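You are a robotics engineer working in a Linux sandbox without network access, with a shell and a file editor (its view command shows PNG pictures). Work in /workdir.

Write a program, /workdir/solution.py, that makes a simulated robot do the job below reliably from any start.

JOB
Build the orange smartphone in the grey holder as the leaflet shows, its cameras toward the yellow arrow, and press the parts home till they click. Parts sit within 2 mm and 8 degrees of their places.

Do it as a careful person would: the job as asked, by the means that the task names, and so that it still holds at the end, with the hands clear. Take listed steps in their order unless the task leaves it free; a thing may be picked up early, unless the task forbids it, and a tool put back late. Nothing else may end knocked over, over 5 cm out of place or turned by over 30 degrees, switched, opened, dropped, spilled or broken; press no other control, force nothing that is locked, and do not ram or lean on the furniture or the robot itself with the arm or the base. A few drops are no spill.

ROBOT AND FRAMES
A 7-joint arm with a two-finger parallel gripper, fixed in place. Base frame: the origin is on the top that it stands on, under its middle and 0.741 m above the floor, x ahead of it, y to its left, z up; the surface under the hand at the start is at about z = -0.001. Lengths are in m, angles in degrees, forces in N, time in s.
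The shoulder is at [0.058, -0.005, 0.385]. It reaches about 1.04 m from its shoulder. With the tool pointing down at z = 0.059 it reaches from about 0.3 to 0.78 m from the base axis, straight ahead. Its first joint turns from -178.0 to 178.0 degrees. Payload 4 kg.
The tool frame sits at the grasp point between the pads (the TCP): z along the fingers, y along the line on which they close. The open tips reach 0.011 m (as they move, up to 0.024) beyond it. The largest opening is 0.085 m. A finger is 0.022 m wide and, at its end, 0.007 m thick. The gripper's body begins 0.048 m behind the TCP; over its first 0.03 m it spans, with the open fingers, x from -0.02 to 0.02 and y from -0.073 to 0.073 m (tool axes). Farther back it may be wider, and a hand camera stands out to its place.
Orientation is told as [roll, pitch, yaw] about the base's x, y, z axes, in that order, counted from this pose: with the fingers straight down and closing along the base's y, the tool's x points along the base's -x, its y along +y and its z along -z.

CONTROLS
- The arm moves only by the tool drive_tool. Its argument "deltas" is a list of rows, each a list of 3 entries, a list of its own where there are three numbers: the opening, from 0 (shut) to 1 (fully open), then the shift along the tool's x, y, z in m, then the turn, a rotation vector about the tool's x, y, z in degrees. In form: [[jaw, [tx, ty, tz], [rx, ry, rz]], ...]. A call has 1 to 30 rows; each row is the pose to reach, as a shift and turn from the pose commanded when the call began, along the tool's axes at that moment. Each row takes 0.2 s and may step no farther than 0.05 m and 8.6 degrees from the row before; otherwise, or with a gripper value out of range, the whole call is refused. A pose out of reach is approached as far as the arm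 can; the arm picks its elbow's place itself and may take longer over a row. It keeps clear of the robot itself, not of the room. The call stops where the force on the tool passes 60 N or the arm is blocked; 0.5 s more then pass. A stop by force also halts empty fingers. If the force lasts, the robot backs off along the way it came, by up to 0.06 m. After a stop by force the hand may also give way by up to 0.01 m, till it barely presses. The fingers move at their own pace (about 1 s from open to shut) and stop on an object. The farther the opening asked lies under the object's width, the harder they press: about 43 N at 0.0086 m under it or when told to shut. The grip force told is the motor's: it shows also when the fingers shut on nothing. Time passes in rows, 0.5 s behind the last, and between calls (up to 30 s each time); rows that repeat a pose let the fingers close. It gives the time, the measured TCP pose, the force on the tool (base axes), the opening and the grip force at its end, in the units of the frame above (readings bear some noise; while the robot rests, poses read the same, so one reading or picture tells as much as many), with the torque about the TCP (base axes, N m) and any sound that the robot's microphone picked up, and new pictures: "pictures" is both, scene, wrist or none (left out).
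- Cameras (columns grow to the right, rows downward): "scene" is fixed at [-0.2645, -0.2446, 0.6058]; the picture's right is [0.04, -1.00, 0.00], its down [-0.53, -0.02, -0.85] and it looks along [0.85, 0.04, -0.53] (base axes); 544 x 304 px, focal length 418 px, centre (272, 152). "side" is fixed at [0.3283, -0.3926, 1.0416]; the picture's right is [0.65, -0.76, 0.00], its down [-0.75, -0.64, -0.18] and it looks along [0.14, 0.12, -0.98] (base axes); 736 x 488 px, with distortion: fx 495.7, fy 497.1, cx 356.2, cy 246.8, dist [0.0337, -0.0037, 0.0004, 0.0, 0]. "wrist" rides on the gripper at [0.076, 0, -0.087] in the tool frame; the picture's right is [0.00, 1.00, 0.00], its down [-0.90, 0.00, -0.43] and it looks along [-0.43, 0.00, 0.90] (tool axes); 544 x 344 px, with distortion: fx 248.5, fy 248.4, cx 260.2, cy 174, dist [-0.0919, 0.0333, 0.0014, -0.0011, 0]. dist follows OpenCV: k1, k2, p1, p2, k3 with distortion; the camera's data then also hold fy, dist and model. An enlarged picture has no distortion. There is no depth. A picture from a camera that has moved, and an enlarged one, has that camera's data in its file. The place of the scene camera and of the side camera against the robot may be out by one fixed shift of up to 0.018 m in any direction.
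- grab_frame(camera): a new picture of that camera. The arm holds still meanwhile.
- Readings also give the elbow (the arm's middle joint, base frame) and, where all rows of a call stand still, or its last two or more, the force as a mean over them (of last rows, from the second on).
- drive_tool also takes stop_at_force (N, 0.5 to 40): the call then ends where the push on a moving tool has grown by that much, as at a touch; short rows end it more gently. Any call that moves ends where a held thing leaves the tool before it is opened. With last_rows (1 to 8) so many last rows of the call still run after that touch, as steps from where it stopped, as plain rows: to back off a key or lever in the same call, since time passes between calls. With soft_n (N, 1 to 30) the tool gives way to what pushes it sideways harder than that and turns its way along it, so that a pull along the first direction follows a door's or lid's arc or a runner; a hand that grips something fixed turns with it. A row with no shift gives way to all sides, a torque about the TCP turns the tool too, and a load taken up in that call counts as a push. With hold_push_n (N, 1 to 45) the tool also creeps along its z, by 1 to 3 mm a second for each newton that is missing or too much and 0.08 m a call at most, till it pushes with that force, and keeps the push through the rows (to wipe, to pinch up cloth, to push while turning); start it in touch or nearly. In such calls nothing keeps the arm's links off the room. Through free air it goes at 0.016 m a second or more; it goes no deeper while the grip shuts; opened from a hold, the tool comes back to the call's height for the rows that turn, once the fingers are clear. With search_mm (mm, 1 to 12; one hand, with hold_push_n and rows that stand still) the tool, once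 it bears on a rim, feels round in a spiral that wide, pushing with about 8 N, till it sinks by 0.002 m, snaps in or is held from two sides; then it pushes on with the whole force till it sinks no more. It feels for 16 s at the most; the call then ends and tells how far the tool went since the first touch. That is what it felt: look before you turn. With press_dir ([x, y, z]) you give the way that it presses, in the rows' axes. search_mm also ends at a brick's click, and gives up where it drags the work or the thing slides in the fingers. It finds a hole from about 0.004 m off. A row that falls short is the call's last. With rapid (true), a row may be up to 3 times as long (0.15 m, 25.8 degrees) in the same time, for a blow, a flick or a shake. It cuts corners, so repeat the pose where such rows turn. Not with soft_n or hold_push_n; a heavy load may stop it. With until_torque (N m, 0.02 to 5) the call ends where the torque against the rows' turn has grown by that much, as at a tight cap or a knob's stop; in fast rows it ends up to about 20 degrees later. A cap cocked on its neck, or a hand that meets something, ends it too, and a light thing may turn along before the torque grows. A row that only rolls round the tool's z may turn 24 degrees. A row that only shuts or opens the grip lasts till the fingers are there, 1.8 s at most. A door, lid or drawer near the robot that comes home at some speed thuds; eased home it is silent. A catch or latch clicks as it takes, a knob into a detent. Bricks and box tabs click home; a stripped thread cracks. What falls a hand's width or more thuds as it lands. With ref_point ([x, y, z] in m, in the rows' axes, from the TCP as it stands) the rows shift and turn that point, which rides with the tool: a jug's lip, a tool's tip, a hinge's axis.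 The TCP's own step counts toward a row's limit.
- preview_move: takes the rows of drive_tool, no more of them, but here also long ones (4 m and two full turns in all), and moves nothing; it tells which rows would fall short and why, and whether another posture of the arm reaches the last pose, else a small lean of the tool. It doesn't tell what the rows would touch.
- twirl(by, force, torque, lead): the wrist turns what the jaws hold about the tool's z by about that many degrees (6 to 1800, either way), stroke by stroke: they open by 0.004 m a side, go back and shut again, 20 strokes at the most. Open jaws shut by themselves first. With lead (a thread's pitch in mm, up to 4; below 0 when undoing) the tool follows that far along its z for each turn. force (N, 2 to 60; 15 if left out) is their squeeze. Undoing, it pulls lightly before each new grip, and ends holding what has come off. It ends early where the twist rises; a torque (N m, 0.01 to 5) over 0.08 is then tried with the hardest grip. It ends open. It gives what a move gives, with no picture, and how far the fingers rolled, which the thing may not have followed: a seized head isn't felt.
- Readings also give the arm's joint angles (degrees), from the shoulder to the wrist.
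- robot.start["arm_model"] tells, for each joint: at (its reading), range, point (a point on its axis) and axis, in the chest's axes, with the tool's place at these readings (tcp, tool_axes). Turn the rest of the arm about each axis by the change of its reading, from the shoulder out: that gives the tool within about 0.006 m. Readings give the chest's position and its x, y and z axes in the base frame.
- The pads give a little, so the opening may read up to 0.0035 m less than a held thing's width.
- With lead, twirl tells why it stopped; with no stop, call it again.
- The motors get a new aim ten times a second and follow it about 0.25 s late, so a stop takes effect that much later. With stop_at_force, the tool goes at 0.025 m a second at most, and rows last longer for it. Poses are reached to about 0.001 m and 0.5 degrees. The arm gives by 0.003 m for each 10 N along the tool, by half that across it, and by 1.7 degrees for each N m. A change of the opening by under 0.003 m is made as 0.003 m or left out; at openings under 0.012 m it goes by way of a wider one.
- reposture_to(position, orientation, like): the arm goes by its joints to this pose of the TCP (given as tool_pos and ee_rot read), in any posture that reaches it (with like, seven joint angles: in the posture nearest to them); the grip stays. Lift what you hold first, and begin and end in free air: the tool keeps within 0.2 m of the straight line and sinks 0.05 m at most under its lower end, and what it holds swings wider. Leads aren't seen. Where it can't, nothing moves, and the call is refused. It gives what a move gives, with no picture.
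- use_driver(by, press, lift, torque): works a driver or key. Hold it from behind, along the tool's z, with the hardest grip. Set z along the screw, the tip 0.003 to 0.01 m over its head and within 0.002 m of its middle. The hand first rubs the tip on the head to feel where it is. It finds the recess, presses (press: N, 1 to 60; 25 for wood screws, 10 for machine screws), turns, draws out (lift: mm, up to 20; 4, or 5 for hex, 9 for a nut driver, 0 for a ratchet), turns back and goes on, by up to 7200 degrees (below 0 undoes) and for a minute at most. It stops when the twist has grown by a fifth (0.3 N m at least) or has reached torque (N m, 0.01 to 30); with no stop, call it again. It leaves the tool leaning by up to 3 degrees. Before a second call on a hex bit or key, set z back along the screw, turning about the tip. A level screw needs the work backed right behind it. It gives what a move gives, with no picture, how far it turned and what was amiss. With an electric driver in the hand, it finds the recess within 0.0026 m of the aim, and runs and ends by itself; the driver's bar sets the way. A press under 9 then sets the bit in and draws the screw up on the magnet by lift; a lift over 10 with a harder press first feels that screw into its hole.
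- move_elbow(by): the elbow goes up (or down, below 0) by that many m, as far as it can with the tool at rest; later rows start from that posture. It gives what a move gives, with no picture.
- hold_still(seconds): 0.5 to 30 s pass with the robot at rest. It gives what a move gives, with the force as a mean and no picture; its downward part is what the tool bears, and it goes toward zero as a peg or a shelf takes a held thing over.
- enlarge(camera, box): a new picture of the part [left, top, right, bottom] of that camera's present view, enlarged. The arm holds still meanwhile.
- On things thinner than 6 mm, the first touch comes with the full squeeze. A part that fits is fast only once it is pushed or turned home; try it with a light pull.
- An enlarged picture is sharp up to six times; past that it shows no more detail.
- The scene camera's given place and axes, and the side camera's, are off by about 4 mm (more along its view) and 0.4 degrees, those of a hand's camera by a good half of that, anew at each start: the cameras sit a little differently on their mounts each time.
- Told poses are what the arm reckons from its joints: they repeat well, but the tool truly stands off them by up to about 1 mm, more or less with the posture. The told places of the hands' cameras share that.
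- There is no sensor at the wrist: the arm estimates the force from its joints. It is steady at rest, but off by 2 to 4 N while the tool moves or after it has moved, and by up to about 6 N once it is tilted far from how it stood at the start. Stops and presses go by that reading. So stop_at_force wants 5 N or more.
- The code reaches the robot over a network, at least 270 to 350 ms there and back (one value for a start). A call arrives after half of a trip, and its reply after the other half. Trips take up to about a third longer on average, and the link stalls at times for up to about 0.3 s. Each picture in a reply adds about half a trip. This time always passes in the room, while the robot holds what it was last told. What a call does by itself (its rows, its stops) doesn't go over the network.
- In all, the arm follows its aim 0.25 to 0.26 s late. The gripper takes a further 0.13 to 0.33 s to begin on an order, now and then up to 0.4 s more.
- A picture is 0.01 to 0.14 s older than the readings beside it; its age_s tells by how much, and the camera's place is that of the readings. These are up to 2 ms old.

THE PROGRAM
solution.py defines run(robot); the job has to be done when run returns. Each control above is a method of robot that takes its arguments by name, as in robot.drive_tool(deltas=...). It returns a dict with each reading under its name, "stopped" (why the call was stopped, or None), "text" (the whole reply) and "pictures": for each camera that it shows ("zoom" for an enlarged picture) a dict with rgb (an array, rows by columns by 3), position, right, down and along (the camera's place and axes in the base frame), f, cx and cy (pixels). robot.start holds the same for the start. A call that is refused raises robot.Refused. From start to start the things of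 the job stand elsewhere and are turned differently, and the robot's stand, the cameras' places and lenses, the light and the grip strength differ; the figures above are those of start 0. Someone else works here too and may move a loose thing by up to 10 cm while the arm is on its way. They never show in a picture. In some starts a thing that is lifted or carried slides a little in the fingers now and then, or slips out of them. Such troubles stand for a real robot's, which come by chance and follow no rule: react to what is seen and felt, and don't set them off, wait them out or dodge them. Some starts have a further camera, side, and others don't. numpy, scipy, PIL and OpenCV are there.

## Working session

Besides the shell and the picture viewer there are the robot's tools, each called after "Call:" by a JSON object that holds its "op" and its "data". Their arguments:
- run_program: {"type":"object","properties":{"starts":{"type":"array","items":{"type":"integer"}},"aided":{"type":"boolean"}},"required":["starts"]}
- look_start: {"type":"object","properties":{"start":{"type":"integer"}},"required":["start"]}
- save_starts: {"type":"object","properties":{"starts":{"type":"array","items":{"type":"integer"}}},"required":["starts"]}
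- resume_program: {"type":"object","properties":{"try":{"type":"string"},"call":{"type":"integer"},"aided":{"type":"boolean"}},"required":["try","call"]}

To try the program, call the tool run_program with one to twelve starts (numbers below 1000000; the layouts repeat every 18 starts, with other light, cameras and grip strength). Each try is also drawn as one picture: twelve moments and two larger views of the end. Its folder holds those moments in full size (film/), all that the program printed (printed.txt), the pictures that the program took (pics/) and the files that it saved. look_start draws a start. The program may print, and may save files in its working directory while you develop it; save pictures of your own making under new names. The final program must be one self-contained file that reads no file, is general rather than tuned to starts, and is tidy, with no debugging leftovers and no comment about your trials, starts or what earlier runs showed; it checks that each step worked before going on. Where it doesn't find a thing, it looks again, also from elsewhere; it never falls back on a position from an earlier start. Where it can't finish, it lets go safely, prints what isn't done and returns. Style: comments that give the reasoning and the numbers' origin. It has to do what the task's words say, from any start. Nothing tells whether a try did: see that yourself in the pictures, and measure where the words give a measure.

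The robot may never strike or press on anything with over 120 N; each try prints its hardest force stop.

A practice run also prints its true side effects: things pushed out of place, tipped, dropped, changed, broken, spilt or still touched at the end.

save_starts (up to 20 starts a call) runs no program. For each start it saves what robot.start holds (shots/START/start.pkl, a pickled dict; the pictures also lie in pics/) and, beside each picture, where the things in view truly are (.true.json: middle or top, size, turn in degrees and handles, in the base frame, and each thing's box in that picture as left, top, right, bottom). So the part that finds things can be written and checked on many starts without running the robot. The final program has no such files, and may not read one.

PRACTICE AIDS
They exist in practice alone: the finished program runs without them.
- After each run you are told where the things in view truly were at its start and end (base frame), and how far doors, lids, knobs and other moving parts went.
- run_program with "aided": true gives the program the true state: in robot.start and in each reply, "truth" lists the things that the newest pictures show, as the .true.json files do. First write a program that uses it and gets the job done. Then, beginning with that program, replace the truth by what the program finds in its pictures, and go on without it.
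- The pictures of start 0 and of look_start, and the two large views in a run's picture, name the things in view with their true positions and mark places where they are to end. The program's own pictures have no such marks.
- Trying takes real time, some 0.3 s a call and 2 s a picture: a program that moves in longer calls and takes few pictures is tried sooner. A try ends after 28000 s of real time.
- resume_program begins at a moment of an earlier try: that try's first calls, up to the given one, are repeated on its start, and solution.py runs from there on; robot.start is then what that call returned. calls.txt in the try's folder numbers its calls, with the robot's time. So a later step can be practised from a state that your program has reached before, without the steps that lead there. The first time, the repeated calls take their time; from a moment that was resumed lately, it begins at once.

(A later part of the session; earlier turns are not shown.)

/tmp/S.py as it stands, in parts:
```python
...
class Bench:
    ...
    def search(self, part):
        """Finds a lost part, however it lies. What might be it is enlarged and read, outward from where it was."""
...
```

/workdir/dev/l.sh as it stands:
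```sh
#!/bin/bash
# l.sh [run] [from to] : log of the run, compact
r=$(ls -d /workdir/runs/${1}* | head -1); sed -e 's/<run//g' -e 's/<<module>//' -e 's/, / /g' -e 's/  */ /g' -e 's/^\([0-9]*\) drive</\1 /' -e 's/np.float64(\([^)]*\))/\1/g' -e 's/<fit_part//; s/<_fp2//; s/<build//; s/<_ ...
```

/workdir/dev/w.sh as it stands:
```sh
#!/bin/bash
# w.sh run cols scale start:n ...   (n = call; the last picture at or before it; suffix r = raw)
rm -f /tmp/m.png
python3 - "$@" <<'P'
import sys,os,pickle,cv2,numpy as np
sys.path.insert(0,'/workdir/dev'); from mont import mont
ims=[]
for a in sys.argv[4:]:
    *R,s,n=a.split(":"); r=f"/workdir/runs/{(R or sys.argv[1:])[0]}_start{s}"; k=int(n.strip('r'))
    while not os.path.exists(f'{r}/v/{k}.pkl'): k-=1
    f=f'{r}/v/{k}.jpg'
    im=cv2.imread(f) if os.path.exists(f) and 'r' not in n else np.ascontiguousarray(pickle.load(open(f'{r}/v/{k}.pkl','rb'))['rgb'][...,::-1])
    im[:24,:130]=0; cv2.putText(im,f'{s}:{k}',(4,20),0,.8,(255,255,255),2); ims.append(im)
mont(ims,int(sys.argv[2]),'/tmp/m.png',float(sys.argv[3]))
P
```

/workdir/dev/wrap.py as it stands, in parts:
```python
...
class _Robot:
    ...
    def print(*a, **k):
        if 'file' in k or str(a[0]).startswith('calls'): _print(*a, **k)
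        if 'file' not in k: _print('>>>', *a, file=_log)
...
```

View /tmp/m.png

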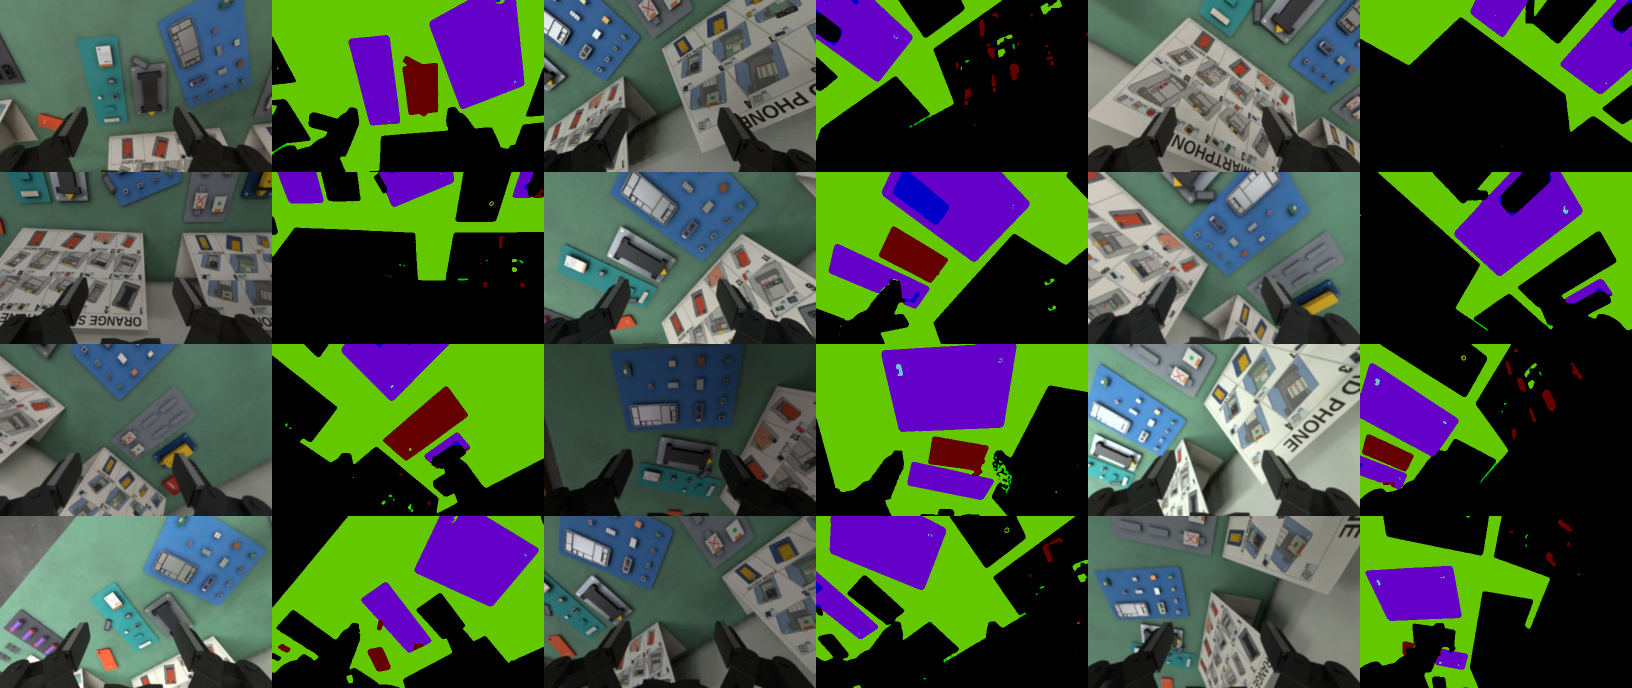

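```bash
cd /workdir; dev/l.sh 065_start73 502 532 | cut -c1-220
```

```text
502 look<look_down_on<audit {box: [116 0 404 181]}
 # fit locate frame [502] [524.88 -226.09 23.56 -56.23 0.0] d [-0.29 0.2 0.0 -0.15 0.0]
 # RES ====== small shield call 502 real 956
 # RES plan small shield 0 [403.15 39.29 6.69 -43.41 0.0] (w 14 yaw -90 shift 0.0 lean 0 foot 0 turn 0 doubts 0)
503 follow<travel<travel<approach 16 t 980.2 [403.0 39.5 71.0] [0.1 -0.1 -133.4] F [-0.3 -0.8 -0.3] o 44.4 0.1 [2 44 -6 126 24 11 16] 
504 look<examine<g<approach<pick {box: [209 142 311 207]}
 # readings 504 [(1.0 0 [401.31 37.61 7.31 -43.61 2.14]) (1.0 0 [401.34 37.65 7.4 -43.61 2.09])]
 # fit examine small shield [504] [402.01 38.32 9.12 -43.49 0.02] d [0.02 1. 1.81] [-0.02 0.01 0.12] share 1.00
 # RES examine 504 0 [402.01 38.32 9.12 -43.49 0.0]
 # RES plan small shield 0 [402.01 38.32 9.12 -43.49 0.0] (w 14 yaw -90 shift 0.0 lean 0 foot 0 turn 0 doubts 0)
505 follow<pick 7 t 983.8 [402.6 38.1 36.0] [0.1 -0.1 -133.4] F [-0.2 -0.2 0.2] o 19.2 0.0 
506 touch<pick 22 {stop_at_force: 6.0} t 987.4 [402.2 38.4 27.7] [0.0 -0.1 -133.4] F [0.1 -0.3 -0.2] o 19.2 0.1 row 13 
 # fit pick small shield [504] [402.61 38.96 10.75 -43.49 0.04] d [-0. 0.05 -0. ] [ 0.03 0.01 -0. ] share 1.00
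507 jog<settle<pick 8 t 989.9 [402.7 38.8 33.1] [0.1 -0.1 -133.4] F [0.0 0.2 -1.4] o 19.2 0.0 
508 jog<settle<pick 6 t 991.9 [402.9 38.9 33.3] [0.1 -0.1 -133.4] F [0.0 -0.2 -0.6] o 19.2 0.1 
509 grip<pick 1 t 993.6 [402.9 38.9 33.3] [0.1 -0.1 -133.4] F [0.1 -0.4 -0.8] o 15.2 0.0 
510 grip<pick 1 t 995.2 [402.9 38.9 33.3] [0.1 -0.1 -133.4] F [0.1 -0.3 -0.8] o 14.1 37.7 
511 look<pick<attempt {box: [176 154 342 259]}
 # spot small shield 511 [(0.85 [402.48 38.66 10.75 -41.97 0.4]) (0.4 [405.18 41.61 10.74 -41.66 0.09])] 0.0s
 # RES hold 511 [-0.18 -0.42 0.13] [-0.11 0.44 1.43] o 14.1
 # RES slide 511 [-0.3 0.1 0. ]
512 pick<attempt 9 t 998.5 [402.1 39.0 71.9] [0.1 -0.1 -133.4] F [0.5 1.0 -1.5] o 14.1 37.3 
513 follow<travel<travel<place 15 t 1002.5 [556.6 -217.8 71.8] [0.3 0.2 -147.5] F [0.3 1.9 -1.3] o 14.1 37.0 [-33 56 -16 86 21 40 40] 
514 follow<move<travel<travel 4 t 1004.2 [557.8 -217.8 62.5] [0.3 0.2 -148.0] F [-1.2 0.5 -1.1] o 14.1 37.1 [-33 58 -16 86 21 39 39] 
515 look<place<attempt {box: [175 148 339 252]}
 # spot small shield 515 [(0.88 [557.47 -217.94 39.94 -56.49 0.12]) (0.33 [560.82 -215.76 39.96 -56.01 0.51])] 0.0s
 # RES hold 515 [-0.18 -0.43 0.13] [-0.19 0.43 1.51] o 14.1
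 # fit locate main board [515] [551.35 -208.91 25.96 -56.11 0.0] d [0.44 0.05 0.0 0.12 0.0]
516 jog<place 6 t 1007.4 [557.9 -217.7 55.1] [0.3 0.2 -148.0] F [-0.7 -0.1 -0.1] o 14.1 37.5 
517 look<place<attempt {box: [172 153 343 261]}
 # spot small shield 517 [(0.88 [557.58 -217.85 32.54 -56.53 0.06]) (0.46 [560.94 -215.64 32.56 -56.08 0.26])] 0.0s
 # RES hold 517 [-0.16 -0.43 0.13] [-0.23 0.36 1.47] o 14.1
 # fit locate main board [517] [551.44 -208.95 25.96 -56.25 0.0] d [0.08 0.05 0.0 -0.14 0.0]
518 grip<let_go<place 1 t 1010.1 [558.0 -217.8 54.9] [0.2 0.2 -148.0] F [-0.7 -0.9 1.4] o 18.1 0.0 
519 let_go<place 5 t 1012.0 [557.7 -217.7 66.4] [0.3 0.2 -148.0] F [-0.5 -0.1 -1.5] o 17.8 0.1 
520 follow<travel<travel<look_down_on 7 t 1014.3 [519.7 -242.0 71.8] [0.3 0.2 -148.0] F [0.8 0.4 -0.8] o 0.0 35.6 [-38 55 -16 91 22 37 42] 
521 look<look_down_on<inspect<g<seat_part {box: [177 63 338 165]}
522 look<examine<g<inspect {box: [183 68 332 162]}
523 follow<move<look_from_above<examine 5 t 1022.4 [464.6 -276.3 72.4] [0.3 0.2 -148.0] F [1.5 1.0 -1.0] o 0.0 36.1 
524 look<look_from_above<examine<g<inspect {box: [196 0 318 76]}
525 follow<move<look_from_above<examine 5 t 1024.8 [519.9 -241.7 71.3] [0.1 0.0 -148.0] F [-0.1 -0.5 -0.8] o 0.0 35.8 
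>>> the small shield is not where it was
526 follow<move<recover<attempt 4 t 1030.8 [519.5 -242.0 83.0] [0.1 -0.1 -148.0] F [0.4 0.0 -1.2] o 0.0 35.6 
 # RES ====== small shield call 526 real 1015
527 follow<travel<oversee<tiles 15 t 1034.8 [557.0 -218.1 309.9] [0.1 0.0 -113.7] F [-0.6 -0.5 -0.5] o 0.0 36.0 [-40 40 -31 73 20 73 75] 
528 look<oversee<tiles<search {box: [0 0 544 344]}
 # readings 530 [(0.8 1 [552.25 -222.92 13.56 -56.88 6.23]) (0.71 1 [553.61 -220.4 25.33 -55.87 5.28])]
 # RES search 530 [553.6 -220.09 28.46 -56.88 0.0] cpu 95
 # RES plan small shield 0 [553.6 -220.09 28.46 -56.88 0.0] (w 16 yaw 0 shift 5.5 lean 0 foot 0 turn 0 doubts 0)
531 follow<travel<travel<approach 13 t 1047.6 [556.3 -224.8 72.3] [0.3 0.2 -56.8] F [1.2 0.3 -0.3] o 46.2 0.2 [-44 62 -36 84 43 48 116] 
532 look<examine<g<approach<pick {box: [204 146 316 217]}
 # readings 532 [(0.8 1 [555.33 -221.67 25.84 -56.62 4.18])]
 # fit examine small shield [532] [554.72 -220.24 28.46 -55.76 0.02] d [-0.15 0.3 0. ] [-0.02 -0.01 0.86] share 0.94
 # RES examine 532 1 [554.72 -220.24 28.46 -55.76 0.0]
 # RES plan small shield 1 [554.72 -220.24 28.46 -55.76 0.0] (w 16.0 yaw 180 shift 5.5 lean 65 foot 0 turn tip-57 doubts 0)
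```

```bash
cd /workdir; dev/w.sh 065 3 1 73:517r 73:521r 73:522r 73:524r 73:530r 73:532r
```

```text
(no output)
```

View /tmp/m.png

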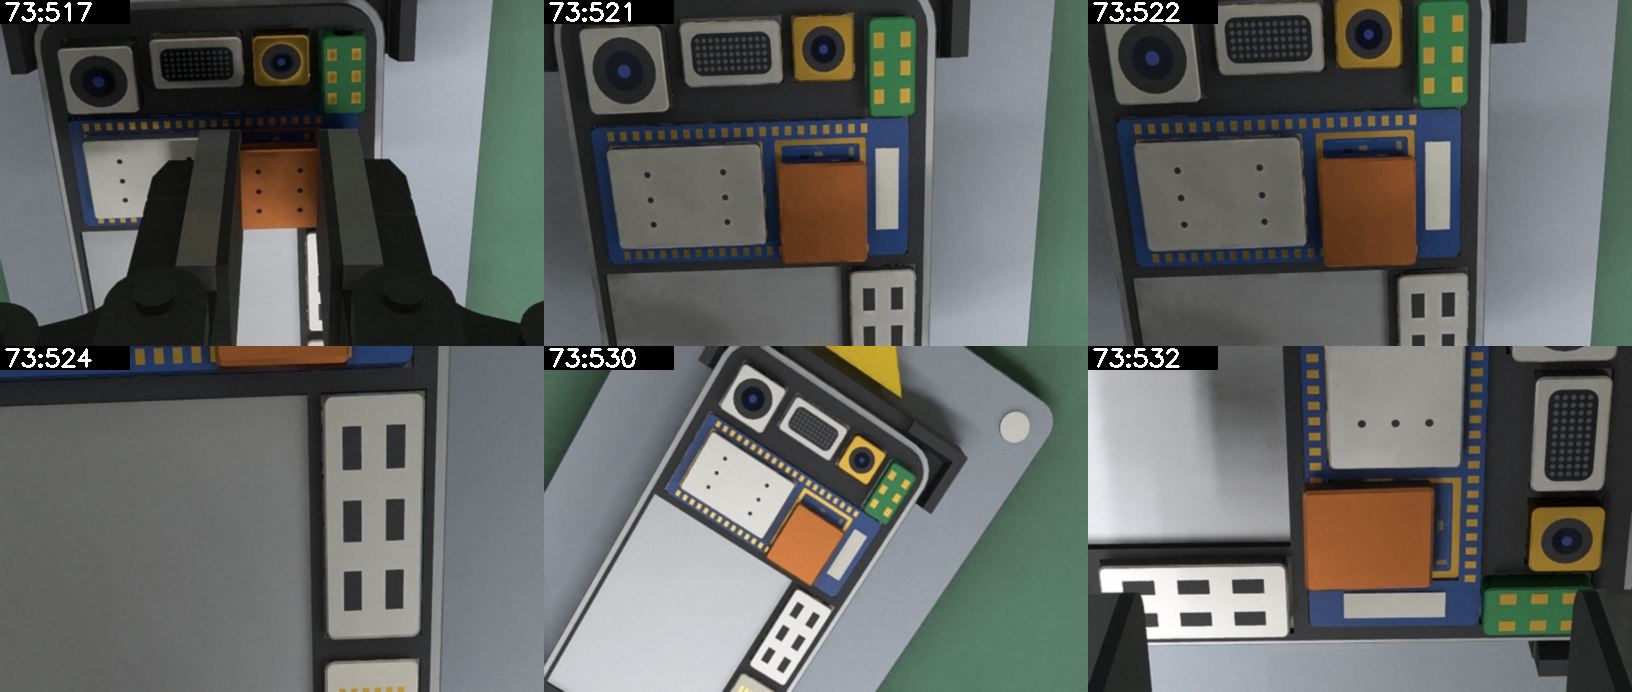

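```bash
cd /workdir; cat > dev/land.py <<'E'
import sys,glob,re,collections,ast
import numpy as np
for run in sys.argv[1:]:
    D=collections.defaultdict(list)
    for f in sorted(glob.glob(f'/workdir/runs/{run}*/log.txt')):
        part=None;arm=False
        for l in open(f):
            m=re.search(r'====== (.*) call',l)
            if m: part=m[1]
            if 'grip<let_go<place' in l: arm=True
            if arm and 'RES inspect' in l:
                v=ast.literal_eval(l[l.index('['):]); D[part].append('%.1f'%np.hypot(*v[:2])+('/%.0f'%v[3] if abs(v[3])>3 and part not in('vibration motor','fingerprint sensor') else '')); arm=False
            if arm and l.startswith('>>>'): D[part].append('X'); arm=False
    print(run)
    for k,v in D.items(): print('  %-20s'%k,' '.join(v))
E
python3 dev/land.py 063 065; python3 dev/s.py 065 | grep -E '!|NUDGE|pop|start' | sed 's/ SURVEY.*//; s/.*The phone is built. !/BUILT /' | cut -c1-260 | grep -v '^small shield.*missed'
```

```text
063
  frame                0.6 0.7 0.8 0.2 0.2 0.5 1.3 1.7 0.1 0.4
  earpiece             0.1 0.1 0.1 0.3 0.3 0.0 0.2 0.1 0.1
  front camera         0.3 0.2 0.2 0.1 0.5 0.4 0.1 0.3 0.0
  memory card reader   0.3 0.2 0.2 0.3 0.1 0.2 0.3 0.1 0.2
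  sim reader           0.2 0.2 0.1 0.3 0.3 0.2 0.3 0.2 0.6
  headphone jack       0.3 0.3 0.1 0.5 0.4 0.3 0.2 0.3 0.2
  rear camera          0.3 0.4 0.2 0.2 0.2 0.4 0.4 0.1
  vibration motor      0.2 0.3 0.5 0.3 0.3 0.5 0.5 0.2
  charging port board  0.3 0.4 0.2 0.4 0.5 0.1 0.3 0.2
  loudspeaker          0.5 0.2 0.3 0.5 0.6 0.4 0.2 0.3
  main board           0.2 0.1 0.2 0.4 0.4 0.4 0.6 0.2
  large shield         0.3 0.4 0.1 0.5 0.3 0.1 0.2 0.3
  small shield         0.4 0.1 0.2 0.2 0.2 0.3 0.2
  battery              0.2 0.7 0.3 0.5 0.3 0.3 0.3
  wide bracket         0.4/4 0.4 0.3 0.3 0.1 0.1 0.3
  narrow bracket       0.2 0.7 0.6 0.2 0.2 0.6
  orange cover         0.4 0.4 0.6 0.1 0.2 0.5
  fingerprint sensor   0.3 0.4 0.4 0.3 0.2 0.6
  camera glass         0.2 0.3 0.1 0.6 0.2 0.1/-6
065
  frame                0.5 0.3 0.4 0.2 0.2 0.4 0.3 0.5 1.0 0.8
  headphone jack       0.2 0.3 0.2 0.2 0.1 0.2 0.2 0.2 0.2 0.4
  earpiece             0.3 0.3 0.4 0.3 0.3 0.2 0.3 0.2 0.4 0.0
  front camera         0.2 0.3 0.4/4 0.4 0.1 0.1 0.1 0.3 0.1 0.6
  rear camera          0.3 0.2 0.2/4 0.5 0.2 0.2 0.1 0.6 0.7 0.2
  vibration motor      0.5 0.4 0.3 0.1 0.1 0.3 0.4 0.3 0.3 0.3
  memory card reader   0.2 0.3 0.2 0.2 0.3 0.3 0.3 0.3 0.3 0.2
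  sim reader           0.2 0.3 0.2 0.2 0.2 0.2 0.3 0.3 0.4 0.3
  charging port board  0.1 0.2 0.4 0.4 0.1 0.2 0.3 0.3 0.1 0.4
  loudspeaker          0.3 0.3 0.3 0.2 0.5 0.4 0.5 0.5 0.4 0.2
  main board           0.2 0.1 0.4 0.4 0.5 0.2 0.3 0.5 0.5 0.3
  large shield         0.2 0.3 0.3 0.4 0.3 0.3 0.1 0.3 0.3 0.1
  small shield         0.7 0.4 0.4 0.5 0.2 0.3 0.2 0.2 X 0.3
  battery              0.4 0.3 0.5 0.3 0.4 0.3 0.2 0.2 0.1
  wide bracket         0.4 0.4 0.1 0.3 0.3 0.6 0.1 0.2 0.2
  narrow bracket       0.8 0.4 0.7 0.8 0.4 0.7 0.7 0.6 0.7
  orange cover         0.3 0.5 0.4 0.0 0.5 0.7 1.2 0.9 0.5
  fingerprint sensor   0.1 0.6 0.4 0.4 0.4 0.6 0.3 0.1 0.3
  camera glass         0.3 4.4/5 0.3 0.2 0.2 0.1 0.1 0.4 0.6
065_start46
065_start65
503 small shi: (y-90) !arm stopped in row 12: held thing left tool; comma
515 small shi: S@520 (y180 s13) back@522 (y180 s6 aside'tip0') !arm stopped in row 1: held thing left tool; comman
BUILT calls 872 real 1686 cpu 185
065_start66
BUILT calls 912 real 1735 cpu 141
065_start67
BUILT calls 767 real 1422 cpu 94
065_start68
BUILT calls 889 real 1652 cpu 123
065_start69
443 main boar: (y-90) [.3 -.4 2] z-0.4 NUDGE [-.1 -.3 -1] z-0.1 snap@27
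BUILT calls 859 real 1622 cpu 122
065_start70
582 battery: (y90) !arm stopped in row 7: held thing left tool; comman
705 narrow br: (y90 s3 L-12) [.6 .4 -2] z-0.3 NUDGE [.4 .1 0] z-0.2 snap@17 [.1 -.4 -0] z-1.6 [.3 -.5 0] z-1.4 [.5 -.3 0] z-1.6 ~1.0 [.4 .5 -0] z-1.8 ~1.0 [.1 .3 -0] z-1.7
BUILT calls 954 real 1802 cpu 133
065_start71
623 narrow br: (y90) [.2 .6 -0] z-0.0 snap@32 [-.1 .1 -0] z-1.5 [-.0 -1.0 0] z-0.6 NUDGE [.1 -.1 0] z-1.5 [.5 -.4 0] z-1.6 ~0.7 [-.3 .4 0] z-1.7 ~0.7 [.1 .4 -0] z-1.5
738 orange co: (y90) ~1.4 slide1.8 [.7 -1.1 -1] z0.2 NUDGE [.6 -.7 -1] z0.0 NUDGE [.4 -.5 0] z-0.0 snap@16
BUILT calls 867 real 1606 cpu 121
065_start72
541 battery: (y0 d2) [-.2 .0 0] z-0.1 snap@20 pop@1 z-0.2 NUDGE [-.6 -.3 -0] z-0.1 snap@18 ~1.1
764 orange co: (y90) ~1.9 slide1.8 [-.7 -.5 0] z0.0 NUDGE [-.2 -.1 0] z-0.0 snap@22
844 camera gl: (y90) !arm stopped in row 5: held thing left tool; comman
BUILT calls 911 real 1696 cpu 103
065_start73
502 small shi: (y-90) !small shield is not where it was
550 small shi: (y180) !arm stopped in row 9: held thing left tool; comman
582 small shi: (y180) !small shield is not where it was
591 small shi: S@609 (y-90) back@611 (y-90 aside'tip0') !fingers missed small shield
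617 small shi: (y180 aside'tip0') back@619 (y180 aside'tip0') !fingers missed small shield
627 small shi: (y180 aside'tip0') back@629 (y180 aside'tip0') !fingers missed small shield
636 small shi: (y90 aside'tip0') back@638 (y90 aside'tip0') z2.0 DRAG S@664 (y90) back@666 (y90 aside'tip0') !fingers missed small shield
673 small shi: (y180 aside'tip0') back@675 (y180 aside'tip0') !fingers missed small shield
683 small shi: (y180 aside'tip0') back@685 (y180 aside'tip0') !fingers missed small shield
693 small shi: (y-90 aside'tip0') !small shield is not where it was
699 small shi: !small shield is not in sight
829 small shi: S@965 (y-90) !small shield is not where it was
971 small shi: !                                                        ^^^^^^^^^^ !calls 1067 real 2702 cpu 915
065_start74
587 narrow br: (y180 s15 L8 d4) [.4 .6 3] z-0.3 NUDGE [-.1 -.0 -0] z-0.1 snap@26 [.1 -.2 -0] z-1.6 [.1 -.1 -0] z-1.5 [.2 -.5 -0] z-1.6 [-.1 .2 2] z-1.6 ~0.7 [.5 .2 0] z-1.5
BUILT calls 795 real 1461 cpu 98
065_start76
```

```bash
cd /workdir; dev/l.sh 065_start73 574 700 | grep -vE 'readings|^[0-9]+ look|fit |oversee' | cut -c1-170 | head -90
```

```text
574 grip<pick 1 t 1192.7 [479.3 -236.0 46.5] [-0.1 65.3 -171.7] F [-0.9 0.2 1.1] o 14.1 0.0 
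575 grip<pick 1 t 1194.2 [479.3 -235.8 46.6] [-0.1 65.3 -171.7] F [-0.9 1.0 0.5] o 14.1 38.4 
576 pick<attempt 8 t 1196.8 [479.5 -235.5 71.4] [0.0 65.2 -171.6] F [-1.0 0.6 -1.1] o 14.1 39.0 
577 follow<travel<lay_aside 28 t 1211.6 [334.8 -340.5 81.0] [0.1 -29.4 -158.2] F [-0.2 1.4 -2.0] o 14.1 38.8 [-54 61 -32 94 57 68 13] 
578 follow<travel<lay_aside 7 t 1213.8 [334.2 -340.5 79.9] [-0.3 -52.8 -158.3] F [-0.8 2.5 -2.2] o 14.1 38.8 [-39 73 -23 77 55 89 13] 
579 follow<move<travel<lay_aside 5 t 1215.7 [334.4 -340.6 36.9] [0.3 -53.2 -158.3] F [-0.2 1.8 -0.4] o 14.1 38.7 [-38 78 -23 75 57 87 11] 
580 touch<lay_aside 15 {stop_at_force: 6.0} t 1219.6 [334.6 -340.9 24.5] [0.2 -52.7 -158.4] F [-1.8 2.3 3.0] o 14.1 38.7 
581 grip<let_go<lay_aside 1 t 1221.1 [334.7 -340.8 24.1] [-0.1 -52.6 -158.2] F [-2.1 1.1 2.5] o 17.8 0.1 
582 let_go<lay_aside 5 t 1223.0 [347.1 -335.5 35.2] [0.0 -53.5 -158.5] F [-4.6 -0.6 -3.8] o 17.8 0.0 
 # RES ====== small shield call 582 real 1228
 # RES plan small shield 0 [317.95 -347.12 -0.03 21.65 0.0] (w 16 yaw 180 shift 0.0 lean 0 foot 0 turn 0 doubts 0)
583 follow<travel<travel<approach 16 t 1227.3 [319.6 -346.9 71.4] [0.2 0.2 -158.2] F [2.4 0.7 -0.5] o 45.5 0.0 [-81 57 -42 109 61 40 22] 
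584 follow<reposture<travel<travel 5 t 1229.2 [319.1 -346.6 122.5] [0.0 0.4 -158.1] F [0.4 -0.4 -2.1] o 45.5 0.1 [-84 52 -47 108 54 45 28] 
585 reposture<travel<travel<approach<pick 0 t 1232.5 [318.4 -347.7 122.0] [-0.3 0.1 -158.2] F [0.0 1.0 -1.5] o 45.5 0.1 [-60 42 -8 108 11 31 66] 
586 follow<move<travel<travel 5 t 1234.4 [317.8 -346.7 72.1] [0.1 0.0 -158.6] F [-1.3 -0.7 -0.6] o 45.5 0.2 [-58 48 -6 110 12 23 64] 
588 follow<move<look_from_above<examine 5 t 1241.7 [256.9 -370.8 72.0] [0.2 0.0 -158.6] F [0.3 0.6 -1.3] o 45.5 0.0 
590 follow<move<look_from_above<examine 5 t 1244.1 [317.6 -346.3 72.0] [0.1 0.0 -158.6] F [0.5 -1.1 -0.9] o 45.5 0.1 
>>> the small shield is not where it was
591 follow<move<recover<attempt 4 t 1250.7 [317.5 -346.2 84.4] [0.1 0.0 -158.6] F [0.8 -1.1 -1.6] o 45.5 0.0 
 # RES ====== small shield call 591 real 1254
 # RES search 609 [345.18 -346.02 -0.54 -63.29 0.0] cpu 192
 # RES plan small shield 0 [345.18 -346.02 -0.54 -63.29 0.0] (w 14 yaw -90 shift 0.0 lean 0 foot 0 turn 0 doubts 0)
610 follow<travel<travel<approach 14 t 1303.7 [345.8 -346.2 72.7] [0.0 0.1 -153.1] F [0.6 -0.2 -0.4] o 44.8 0.0 [-55 48 -7 106 11 26 68] 
 # RES examine 611 1 [345.87 -347.39 -0.54 -59.5 0.0]
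 # RES plan small shield 1 [345.87 -347.39 -0.54 -59.5 0.0] (w 14.0 yaw -90 shift 0.0 lean 0 foot 0 turn tip0 doubts 0)
612 follow<pick 7 t 1312.7 [345.9 -347.5 28.3] [0.0 -0.2 -149.5] F [-0.3 1.0 2.0] o 18.9 0.0 
613 touch<pick 22 {stop_at_force: 6.0} t 1314.5 [346.2 -347.5 28.3] [0.0 -0.1 -149.5] F [0.3 0.8 0.8] o 18.9 0.0 row 5y 
614 grip<pick 1 t 1316.2 [346.0 -347.6 28.5] [0.1 -0.1 -149.5] F [0.3 1.0 -0.3] o 15.5 0.0 
615 grip<pick 1 t 1317.8 [345.9 -347.5 28.5] [0.0 -0.1 -149.5] F [0.2 1.0 -0.6] o 5.6 0.2 
>>> the fingers missed the small shield
616 grip<recover<attempt 1 t 1319.4 [345.9 -347.5 28.4] [0.0 -0.1 -149.5] F [0.2 0.8 -0.5] o 19.6 0.1 
617 follow<move<recover<attempt 5 t 1321.2 [345.7 -347.5 71.2] [0.0 -0.1 -149.6] F [0.8 0.4 -2.0] o 19.6 0.1 
 # RES ====== small shield call 617 real 1348
 # RES plan small shield 1 [346.06 -347.29 -0.04 -59.48 0.0] (w 16.0 yaw 180 shift 0.0 lean 0 foot 0 turn tip0 doubts 0)
618 follow<travel<travel<approach 17 t 1326.5 [346.0 -347.4 72.6] [-0.4 0.0 120.6] F [1.7 1.1 -0.9] o 46.2 0.0 [-43 48 12 107 -21 27 11] 
 # RES examine 619 1 [346.0 -351.2 -0.54 -60.04 0.0]
 # RES plan small shield 1 [346.0 -351.2 -0.54 -60.04 0.0] (w 16.0 yaw 180 shift 0.0 lean 0 foot 0 turn tip0 doubts 0)
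620 follow<pick 7 t 1335.6 [346.2 -351.3 28.1] [0.1 -0.2 120.1] F [0.5 0.4 0.3] o 21.5 0.1 
621 touch<pick 22 {stop_at_force: 6.0} t 1337.4 [346.4 -351.6 28.0] [0.0 -0.2 120.1] F [0.5 0.1 0.7] o 21.1 0.1 row 4y 
622 jog<settle<pick 8 t 1339.9 [346.3 -352.1 28.2] [0.1 -0.2 120.1] F [1.2 1.4 0.9] o 21.5 0.1 
623 jog<settle<pick 8 t 1342.3 [347.2 -352.2 28.2] [0.1 -0.2 120.1] F [1.3 1.2 -0.4] o 21.5 0.0 
624 grip<pick 1 t 1343.9 [346.9 -352.4 28.3] [0.2 0.1 120.1] F [1.2 1.0 -0.5] o 17.8 0.1 
625 grip<pick 1 t 1345.4 [346.8 -352.4 28.4] [0.2 0.1 120.1] F [1.2 0.8 -0.7] o 6.7 0.1 
>>> the fingers missed the small shield
626 grip<recover<attempt 1 t 1346.8 [346.8 -352.4 28.3] [0.2 0.1 120.1] F [1.1 1.1 -1.0] o 20.7 0.0 
627 follow<move<recover<attempt 5 t 1348.7 [347.1 -352.7 71.6] [0.2 0.1 120.1] F [-0.1 0.4 -1.4] o 20.7 0.0 
 # RES ====== small shield call 627 real 1371
 # RES plan small shield 1 [347.15 -352.65 4.12 -59.87 0.0] (w 16.0 yaw 180 shift 0.0 lean 0 foot 0 turn tip0 doubts 0)
628 follow<travel<travel<approach 6 t 1351.6 [347.0 -352.7 72.6] [0.2 0.1 120.1] F [-0.1 0.3 -1.1] o 45.9 0.1 [-42 49 13 106 -21 28 10] 
 # RES examine 629 1 [345.55 -351.6 -0.54 -59.94 0.0]
 # RES plan small shield 1 [345.55 -351.6 -0.54 -59.94 0.0] (w 16.0 yaw 180 shift 0.0 lean 0 foot 0 turn tip0 doubts 0)
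630 follow<pick 7 t 1361.1 [346.6 -351.5 28.2] [-0.1 -0.3 120.1] F [-0.6 0.9 -0.1] o 20.7 0.3 
631 touch<pick 22 {stop_at_force: 6.0} t 1362.9 [346.5 -351.5 28.1] [-0.1 -0.3 120.1] F [-0.9 0.9 -0.1] o 20.7 0.1 row 4y 
632 jog<settle<pick 8 t 1365.4 [345.4 -351.5 28.2] [-0.1 -0.3 120.1] F [-0.5 0.9 0.2] o 20.7 0.0 
633 grip<pick 1 t 1367.0 [345.4 -351.6 28.2] [-0.1 -0.3 120.1] F [-0.6 0.9 -0.1] o 18.1 0.1 
634 grip<pick 1 t 1368.5 [345.4 -351.6 28.3] [-0.1 -0.3 120.1] F [-0.4 1.0 -0.1] o 8.1 0.1 
>>> the fingers missed the small shield
635 grip<recover<attempt 1 t 1370.0 [345.4 -351.5 28.2] [-0.1 -0.3 120.1] F [-0.5 1.0 -0.5] o 20.7 0.0 
636 follow<move<recover<attempt 5 t 1371.8 [345.7 -351.2 72.0] [-0.1 -0.3 120.1] F [0.7 0.7 -2.4] o 20.7 0.0 
 # RES ====== small shield call 636 real 1392
 # RES plan small shield 1 [345.63 -351.78 -0.04 -59.84 0.0] (w 14.0 yaw 90 shift 0.0 lean 0 foot 0 turn tip0 doubts 0)
637 follow<travel<travel<approach 17 t 1376.8 [345.8 -351.9 72.0] [-0.2 -0.1 30.3] F [1.4 1.0 -0.3] o 44.0 0.0 [-29 53 34 107 -49 36 -56] 
 # RES examine 638 1 [345.61 -352.07 -0.54 -59.75 0.0]
 # RES plan small shield 1 [345.61 -352.07 -0.54 -59.75 0.0] (w 14.0 yaw 90 shift 0.0 lean 0 foot 0 turn tip0 doubts 0)
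639 follow<travel<travel<feel 6 t 1386.7 [345.0 -352.1 71.9] [0.0 0.3 29.8] F [1.6 1.0 0.0] o 0.0 36.0 [-28 53 34 106 -48 36 -57] 
640 follow<move<travel<travel 5 t 1388.6 [345.9 -351.8 30.7] [0.1 -0.4 29.8] F [0.3 0.3 0.5] o 0.0 35.9 [-32 57 30 106 -53 32 -53] 
641 touch<feel<g<put_finger_on 15 {stop_at_force: 6.0} t 1391.1 [346.2 -352.1 27.8] [0.1 -0.4 29.8] F [0.3 0.0 0.7] o 0.0 36.5 row 8y 
 # RES feel 641 z 4.26 off 2.00
642 drag_out<g<approach<pick 5 {stop_at_force: 12} t 1393.2 [337.0 -350.0 27.8] [-0.1 -0.5 29.7] F [2.7 -0.7 1.5] o 0.0 35.9 
643 rise<drag_out<g<approach 6 t 1395.3 [336.9 -348.7 45.8] [0.1 -0.4 29.8] F [-0.4 -0.1 -2.9] o 0.0 35.9 
 # RES drag
 # RES search 664 [346.8 -353.24 -0.54 -60.93 0.0] cpu 252
 # RES plan small shield 0 [346.8 -353.24 -0.54 -60.93 0.0] (w 14 yaw 90 shift 0.0 lean 0 foot 0 turn 0 doubts 0)
665 follow<travel<travel<approach 14 t 1454.4 [346.4 -353.9 72.2] [-0.1 0.0 29.3] F [-0.2 0.1 -1.4] o 43.7 0.0 [-49 48 3 105 -5 26 -95] 
 # RES examine 666 1 [345.53 -352.09 -0.54 -59.92 0.0]
 # RES plan small shield 1 [345.53 -352.09 -0.54 -59.92 0.0] (w 14.0 yaw 90 shift 0.0 lean 0 foot 0 turn tip0 doubts 0)
667 follow<pick 7 t 1463.4 [346.4 -352.1 28.2] [-0.1 -0.1 29.8] F [-0.5 0.1 0.9] o 18.5 0.1 
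668 touch<pick 22 {stop_at_force: 6.0} t 1465.1 [346.4 -352.4 28.2] [-0.1 -0.1 29.8] F [-0.2 0.4 1.2] o 18.5 0.1 row 4y 
669 jog<settle<pick 8 t 1467.6 [345.5 -352.5 28.4] [-0.1 -0.1 29.8] F [0.5 0.9 0.2] o 18.5 0.1 
670 grip<pick 1 t 1469.2 [345.6 -352.5 28.5] [-0.1 -0.1 29.8] F [0.4 0.9 0.3] o 15.5 0.1 
671 grip<pick 1 t 1470.7 [345.5 -352.5 28.5] [-0.1 -0.1 29.8] F [0.3 0.9 -0.2] o 5.2 0.2 
>>> the fingers missed the small shield
672 grip<recover<attempt 1 t 1472.2 [345.5 -352.5 28.4] [-0.1 -0.1 29.8] F [0.3 0.9 -0.3] o 19.2 0.2 
673 follow<move<recover<attempt 5 t 1474.0 [345.0 -351.7 72.0] [-0.1 -0.1 29.8] F [1.6 -0.1 -1.2] o 19.2 0.0 
 # RES ====== small shield call 673 real 1492
 # RES plan small shield 1 [345.37 -352.17 -0.04 -59.76 0.0] (w 16.0 yaw 180 shift 0.0 lean 0 foot 0 turn tip0 doubts 0)
674 follow<travel<travel<approach 17 t 1479.3 [345.3 -352.7 71.5] [0.2 0.0 120.4] F [0.7 0.3 -0.3] o 46.2 0.1 [-62 50 -17 105 28 29 -34] 
 # RES examine 675 1 [346.08 -351.16 -0.54 -59.75 0.0]
 # RES plan small shield 1 [346.08 -351.16 -0.54 -59.75 0.0] (w 16.0 yaw 180 shift 0.0 lean 0 foot 0 turn tip0 doubts 0)
676 follow<pick 7 t 1488.3 [346.4 -351.2 28.5] [0.2 0.0 120.4] F [0.5 0.3 0.5] o 21.1 0.1 
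```

```bash
cd /workdir; dev/w.sh 065 3 .8 73:611 73:619 73:629 73:638 73:666 73:675 73:685 73:695r
```

```text
(no output)
```

View /tmp/m.png

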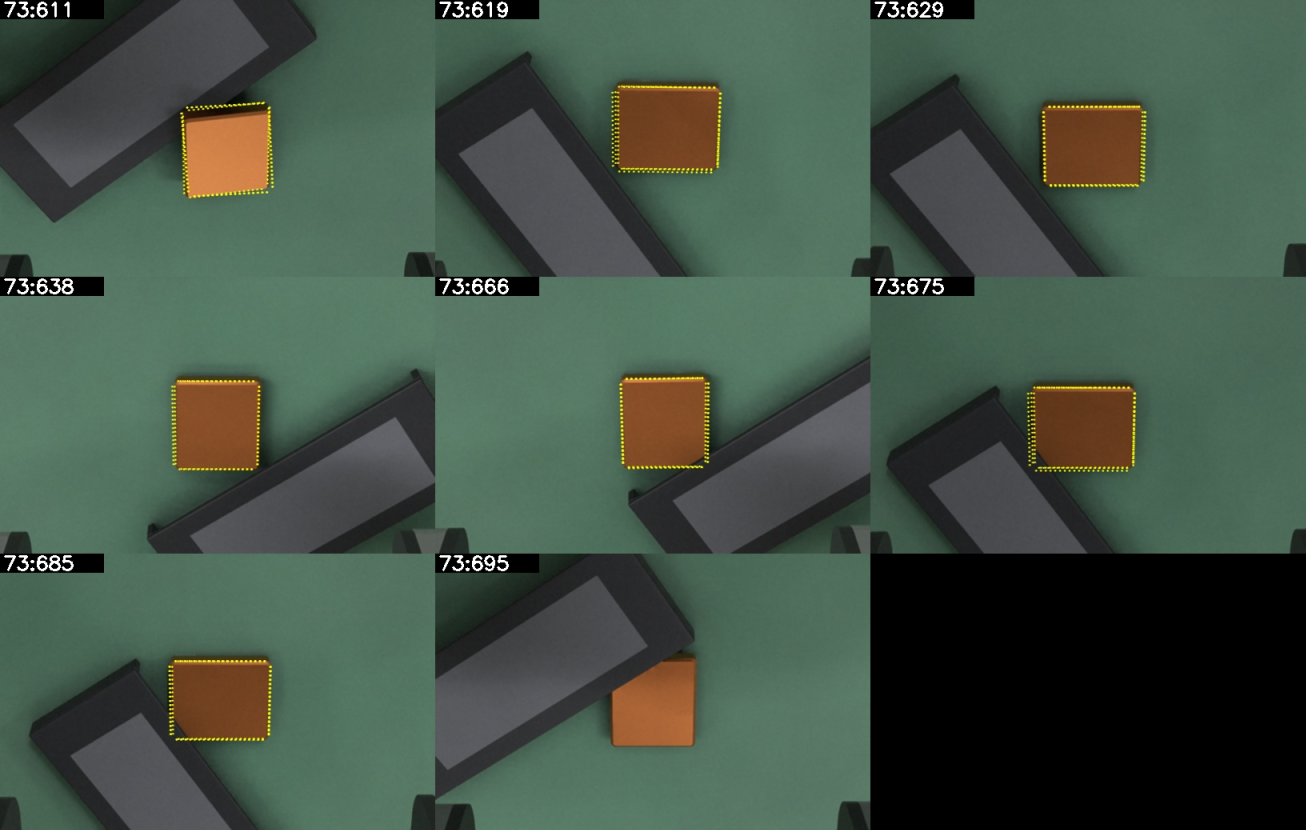

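```bash
cd /workdir; cat dev/pair1.txt; cat dev/x17.py | head -120; grep TEST runs/065_start46/log.txt | cut -c1-400; ls dev
```

```text
W, N = WIDE_BRACKET, NARROW_BRACKET
for p in (W, N): dbg('TEST', p in job.at and show(job.at[p]), {k: v for k, v in TRUTH[tname(p)].items() if k != 'box'})
T = tpose(N)[0]; arm.jaw = OPEN
for tw in (-135, -45, 45, 135):
    job.travel(arm.within_reach(arm.upright(*T[:2, 3], bench.table + 55, tw) @ level(25)))
    arm.look(carry(T, N.corners(22))); dbg('TEST', _N[0])

_whole = run
def run(robot):
    import os
    n = os.getcwd().split('start')[-1]
    if n not in CFG.get('groups', {}): return _whole(robot)
    job = Job(robot); job.prepare()
    name, *args = CFG['groups'][n]
    globals()['x_' + name](job, *args)
    job.withdraw()

def step_of(name): return next(x for x in STEPS if name in x.part.name)

def x_swing(job):
    step = step_of('cover')
    dbg('RES ======', 'cover', 'call', _N[0])
    for k in range(3):
        if job.attempt(job.pick, step): break
    job.lay_aside()

def x_grip(job, name, variants, rounds):
    """variants: (squeeze, bear, lean)"""
    arm, bench, step = job.arm, job.bench, step_of(name); part = step.part
    job.pick(step); job.lay_aside(); grip0 = arm.grip; res = {}
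    for sq, bear in variants * rounds:
        if os.path.exists('/workdir/STOP'): break
        def grip(o):
            if job.hold and o < job.hold.grip.width - 5:
                if bear: arm.rise(-bear)
                o = job.hold.grip.width - sq
            grip0(o)
        arm.grip = grip; job.tried.clear()
        try:
            job.pick(step); o = arm.opening; f = arm.squeeze
            T = arm.T; arm.move(arm.within_reach(T @ level(60))); arm.move(T); arm.drive([arm.T] * 20)
            if job.hold.direct: job.check_hold(arm.look(carry(arm.T @ job.hold.T, part.corners(24))))
            r = 'ok%.0fN%.1f' % (f, (job.hold.T - job.hold.taken)[2, 3]) if arm.holds() else 'lost'
            arm.move(raised(T, -35)); arm.touch(25); job.let_go()
        except Trouble as t:
            r = f'{_N[0]}!' + ('miss' if 'missed' in str(t) else 'left' if 'left the' in str(t) else str(t)[20:75] if 'limit' in str(t) else str(t)[-20:]); print(t)
            with contextlib.suppress(Trouble): job.recover()
        res.setdefault((sq, bear), []).append(r); dbg('SEQ', sq, bear, r)
    for k, v in res.items(): dbg('TEST', name, k, *v)

def x_plate(job, names, xs):
    arm, bench = job.arm, job.bench
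    while not job.built: job.attempt(job.fit_part, STEPS[0])
    rng = np.random.default_rng(int(os.getcwd().split('start')[-1]))
    for name, x in zip(names, itertools.cycle(xs)):
        step = step_of(name); dbg('RES ======', 'DROP ' + name, 'call', _N[0])
        if not job.attempt(job.pick, step): continue
        there = level(*carry(job.at[HOLDER], (x, rng.uniform(-35, 35), 0))[:2], arm.T[2, 3], yaw_of(arm.T) + rng.uniform(-25, 25)) @ DOWN
        job.travel(there); w = job.hold.grip.width
        bench.lose(step.part, arm.T @ job.hold.T); job.hold = None; arm.grip(w + 6)
        for k in range(7):
            job.attempt(job.fit_part, step)
            if step in job.built: break

def x_guide(job, names):
    arm, bench = job.arm, job.bench
    while not job.built: job.attempt(job.fit_part, STEPS[0])
    let = job.let_go
    for name, heights in names:
        step = step_of(name)
        def let_go():
            T0 = arm.T; seat = job.seat(step); h0 = (T0 @ job.hold.T)[2, 3] - seat[2, 3]; out = []
            for h in heights if apart(T0, seat) < 40 else ():
                base = raised(T0, h - h0); P = []
                arm.drive([raised(base, 2)] * 2 + [base])
                for s in (1, -1, 1, -1):
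                    there = pose(seat[:3, 0] * 2.0 * s) @ base; there[2, 3] = arm.T[2, 3]; there[:3, :3] = arm.T[:3, :3]
                    arm.drive(line(arm.T, there, 1)); P.append(carry(inv(seat), tpose(FRAME)[0][:3, 3])[0])
                out.append('%.1f:%.1f' % ((arm.T @ job.hold.T)[2, 3] - seat[2, 3], (P[0] - P[1] + P[2] - P[3]) / 2))
            dbg('TEST', name, *out)
            job.let_go = let; arm.rise(10); job.locate(FRAME, arm.look(carry(job.at[FRAME], FRAME.corners(3)))) if step.part is not COVER and step.base is not COVER else 0; job.place(step)
        job.let_go = let_go
        for k in range(4):
            job.attempt(job.fit_part, step)
            if step in job.built: break

def x_jack(job, names, offsets):
    arm, bench = job.arm, job.bench
    jack = step_of('jack'); seat0 = jack.seat
    while not job.built: job.attempt(job.fit_part, STEPS[0])
    for dx, dy, yaw in offsets:
        if jack in job.built: job.built.remove(jack)
        jack.seat = level(dx, dy, 0.5) @ seat0 @ level(yaw=yaw)
        ok = job.attempt(lambda: (job.pick(jack), job.place(jack)))
        jack.seat = seat0; dbg('TEST before', dx, dy, yaw, tdev(jack)); job.attempt(job.seat_part, jack); dbg('TEST after', _N[0], jack in job.built, tdev(jack))
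        for k in range(5):
            if jack in job.built: break
            job.attempt(job.fit_part, jack)

def x_code(job, name):
    arm, bench = job.arm, job.bench
    exec(open('/workdir/dev/' + name).read(), dict(globals(), job=job, arm=arm, bench=bench))
   # TEST [333.66, -275.32, 3.0, -127.88, 0.0] {'name': 'wide board bracket', 'centre': [0.334, -0.276, 0.004], 'size': [0.053, 0.021, 0.005], 'yaw': -129.0, 'tilt': 2, 'foot_top_z': [0.001, 0.007]}
   # TEST False {'name': 'narrow antenna bracket', 'centre': [0.34, -0.27, 0.003], 'size': [0.053, 0.014, 0.004], 'yaw': -138.0, 'tilt': 0, 'foot_top_z': [0.001, 0.005]}
   # TEST 145
   # TEST 148
   # TEST 151
   # TEST 154
b.py
base.py
build.sh
cfg.json
close.py
conf.py
crops.py
e1.py
e2.py
e3.py
e4.py
hand.py
hb.py
jolt.py
l.sh
land.py
load.py
masks.py
mont.py
pair1.txt
pb.py
recon.py
reg.py
resid.py
s.py
slips.py
sub.py
sv.py
t.py
v.sh
vis.py
w.sh
wrap.py
x0.py
x1.py
x10.py
x11.py
x12.py
x13.py
x17.py
x2.py
x3.py
x4.py
x5.py
x6.py
x7.py
x8.py
x9.py
```

```bash
cd /workdir; dev/w.sh 065 2 1.5 46:145r 46:148r 46:151r 46:154r; sed -n '150,230p' dev/wrap.py
```

```text
def tpose(part):
    t = TRUTH[tname(part)]; return level(*np.multiply(t['centre'][:2], 1000), t['foot_top_z'][0] * 1000, t['yaw']), t.get('tilt', 0)
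def tdev(step):
    F = tpose(FRAME)[0]; S = step.seat if step.base is FRAME else next(x for x in _ALL if x.part is step.base).seat @ step.seat
    T, tilt = tpose(step.part); d = inv(F @ S) @ T
    return round(float(norm(d[:2, 3])), 1), round(float(d[2, 3]), 1), round(float(wrap(yaw_of(d), 360 / step.part.folds))) if step.part.folds else 0, tilt
def watch(things):
    if not _JOB or not tname(FRAME): return
    names = {t['name'] for t in things}
    for step in _JOB[0].built:
        if step.part is not FRAME and tname(step.part) in names:
            d = tdev(step); bad = d[0] > 2.2 or abs(d[1]) > 1.2 or abs(d[2]) > 4 or d[3] > 2
            if bad != _SEEN.get(step, False): dbg('RES true', _N[0], step.part.name[:9], 'BAD' if bad else 'ok', d)
            _SEEN[step] = bad
_wd = Job.withdraw
def _wd2(s):
    if TRUTH and FRAME in s.at and len(s.built) > 1 and not s.hold:
        s.look_down_on(FRAME, s.at[FRAME])
        for y in (-60, 0, 60): s.arm.look(carry(s.at[FRAME], [(0, y, 0)]))
        dbg('RES true end', 'VERDICT', [(x.part.name, tname(x.part) and tdev(x)) for x in s.built if _SEEN.get(x, x.part is not FRAME)])
    _wd(s)
Job.withdraw = _wd2
```

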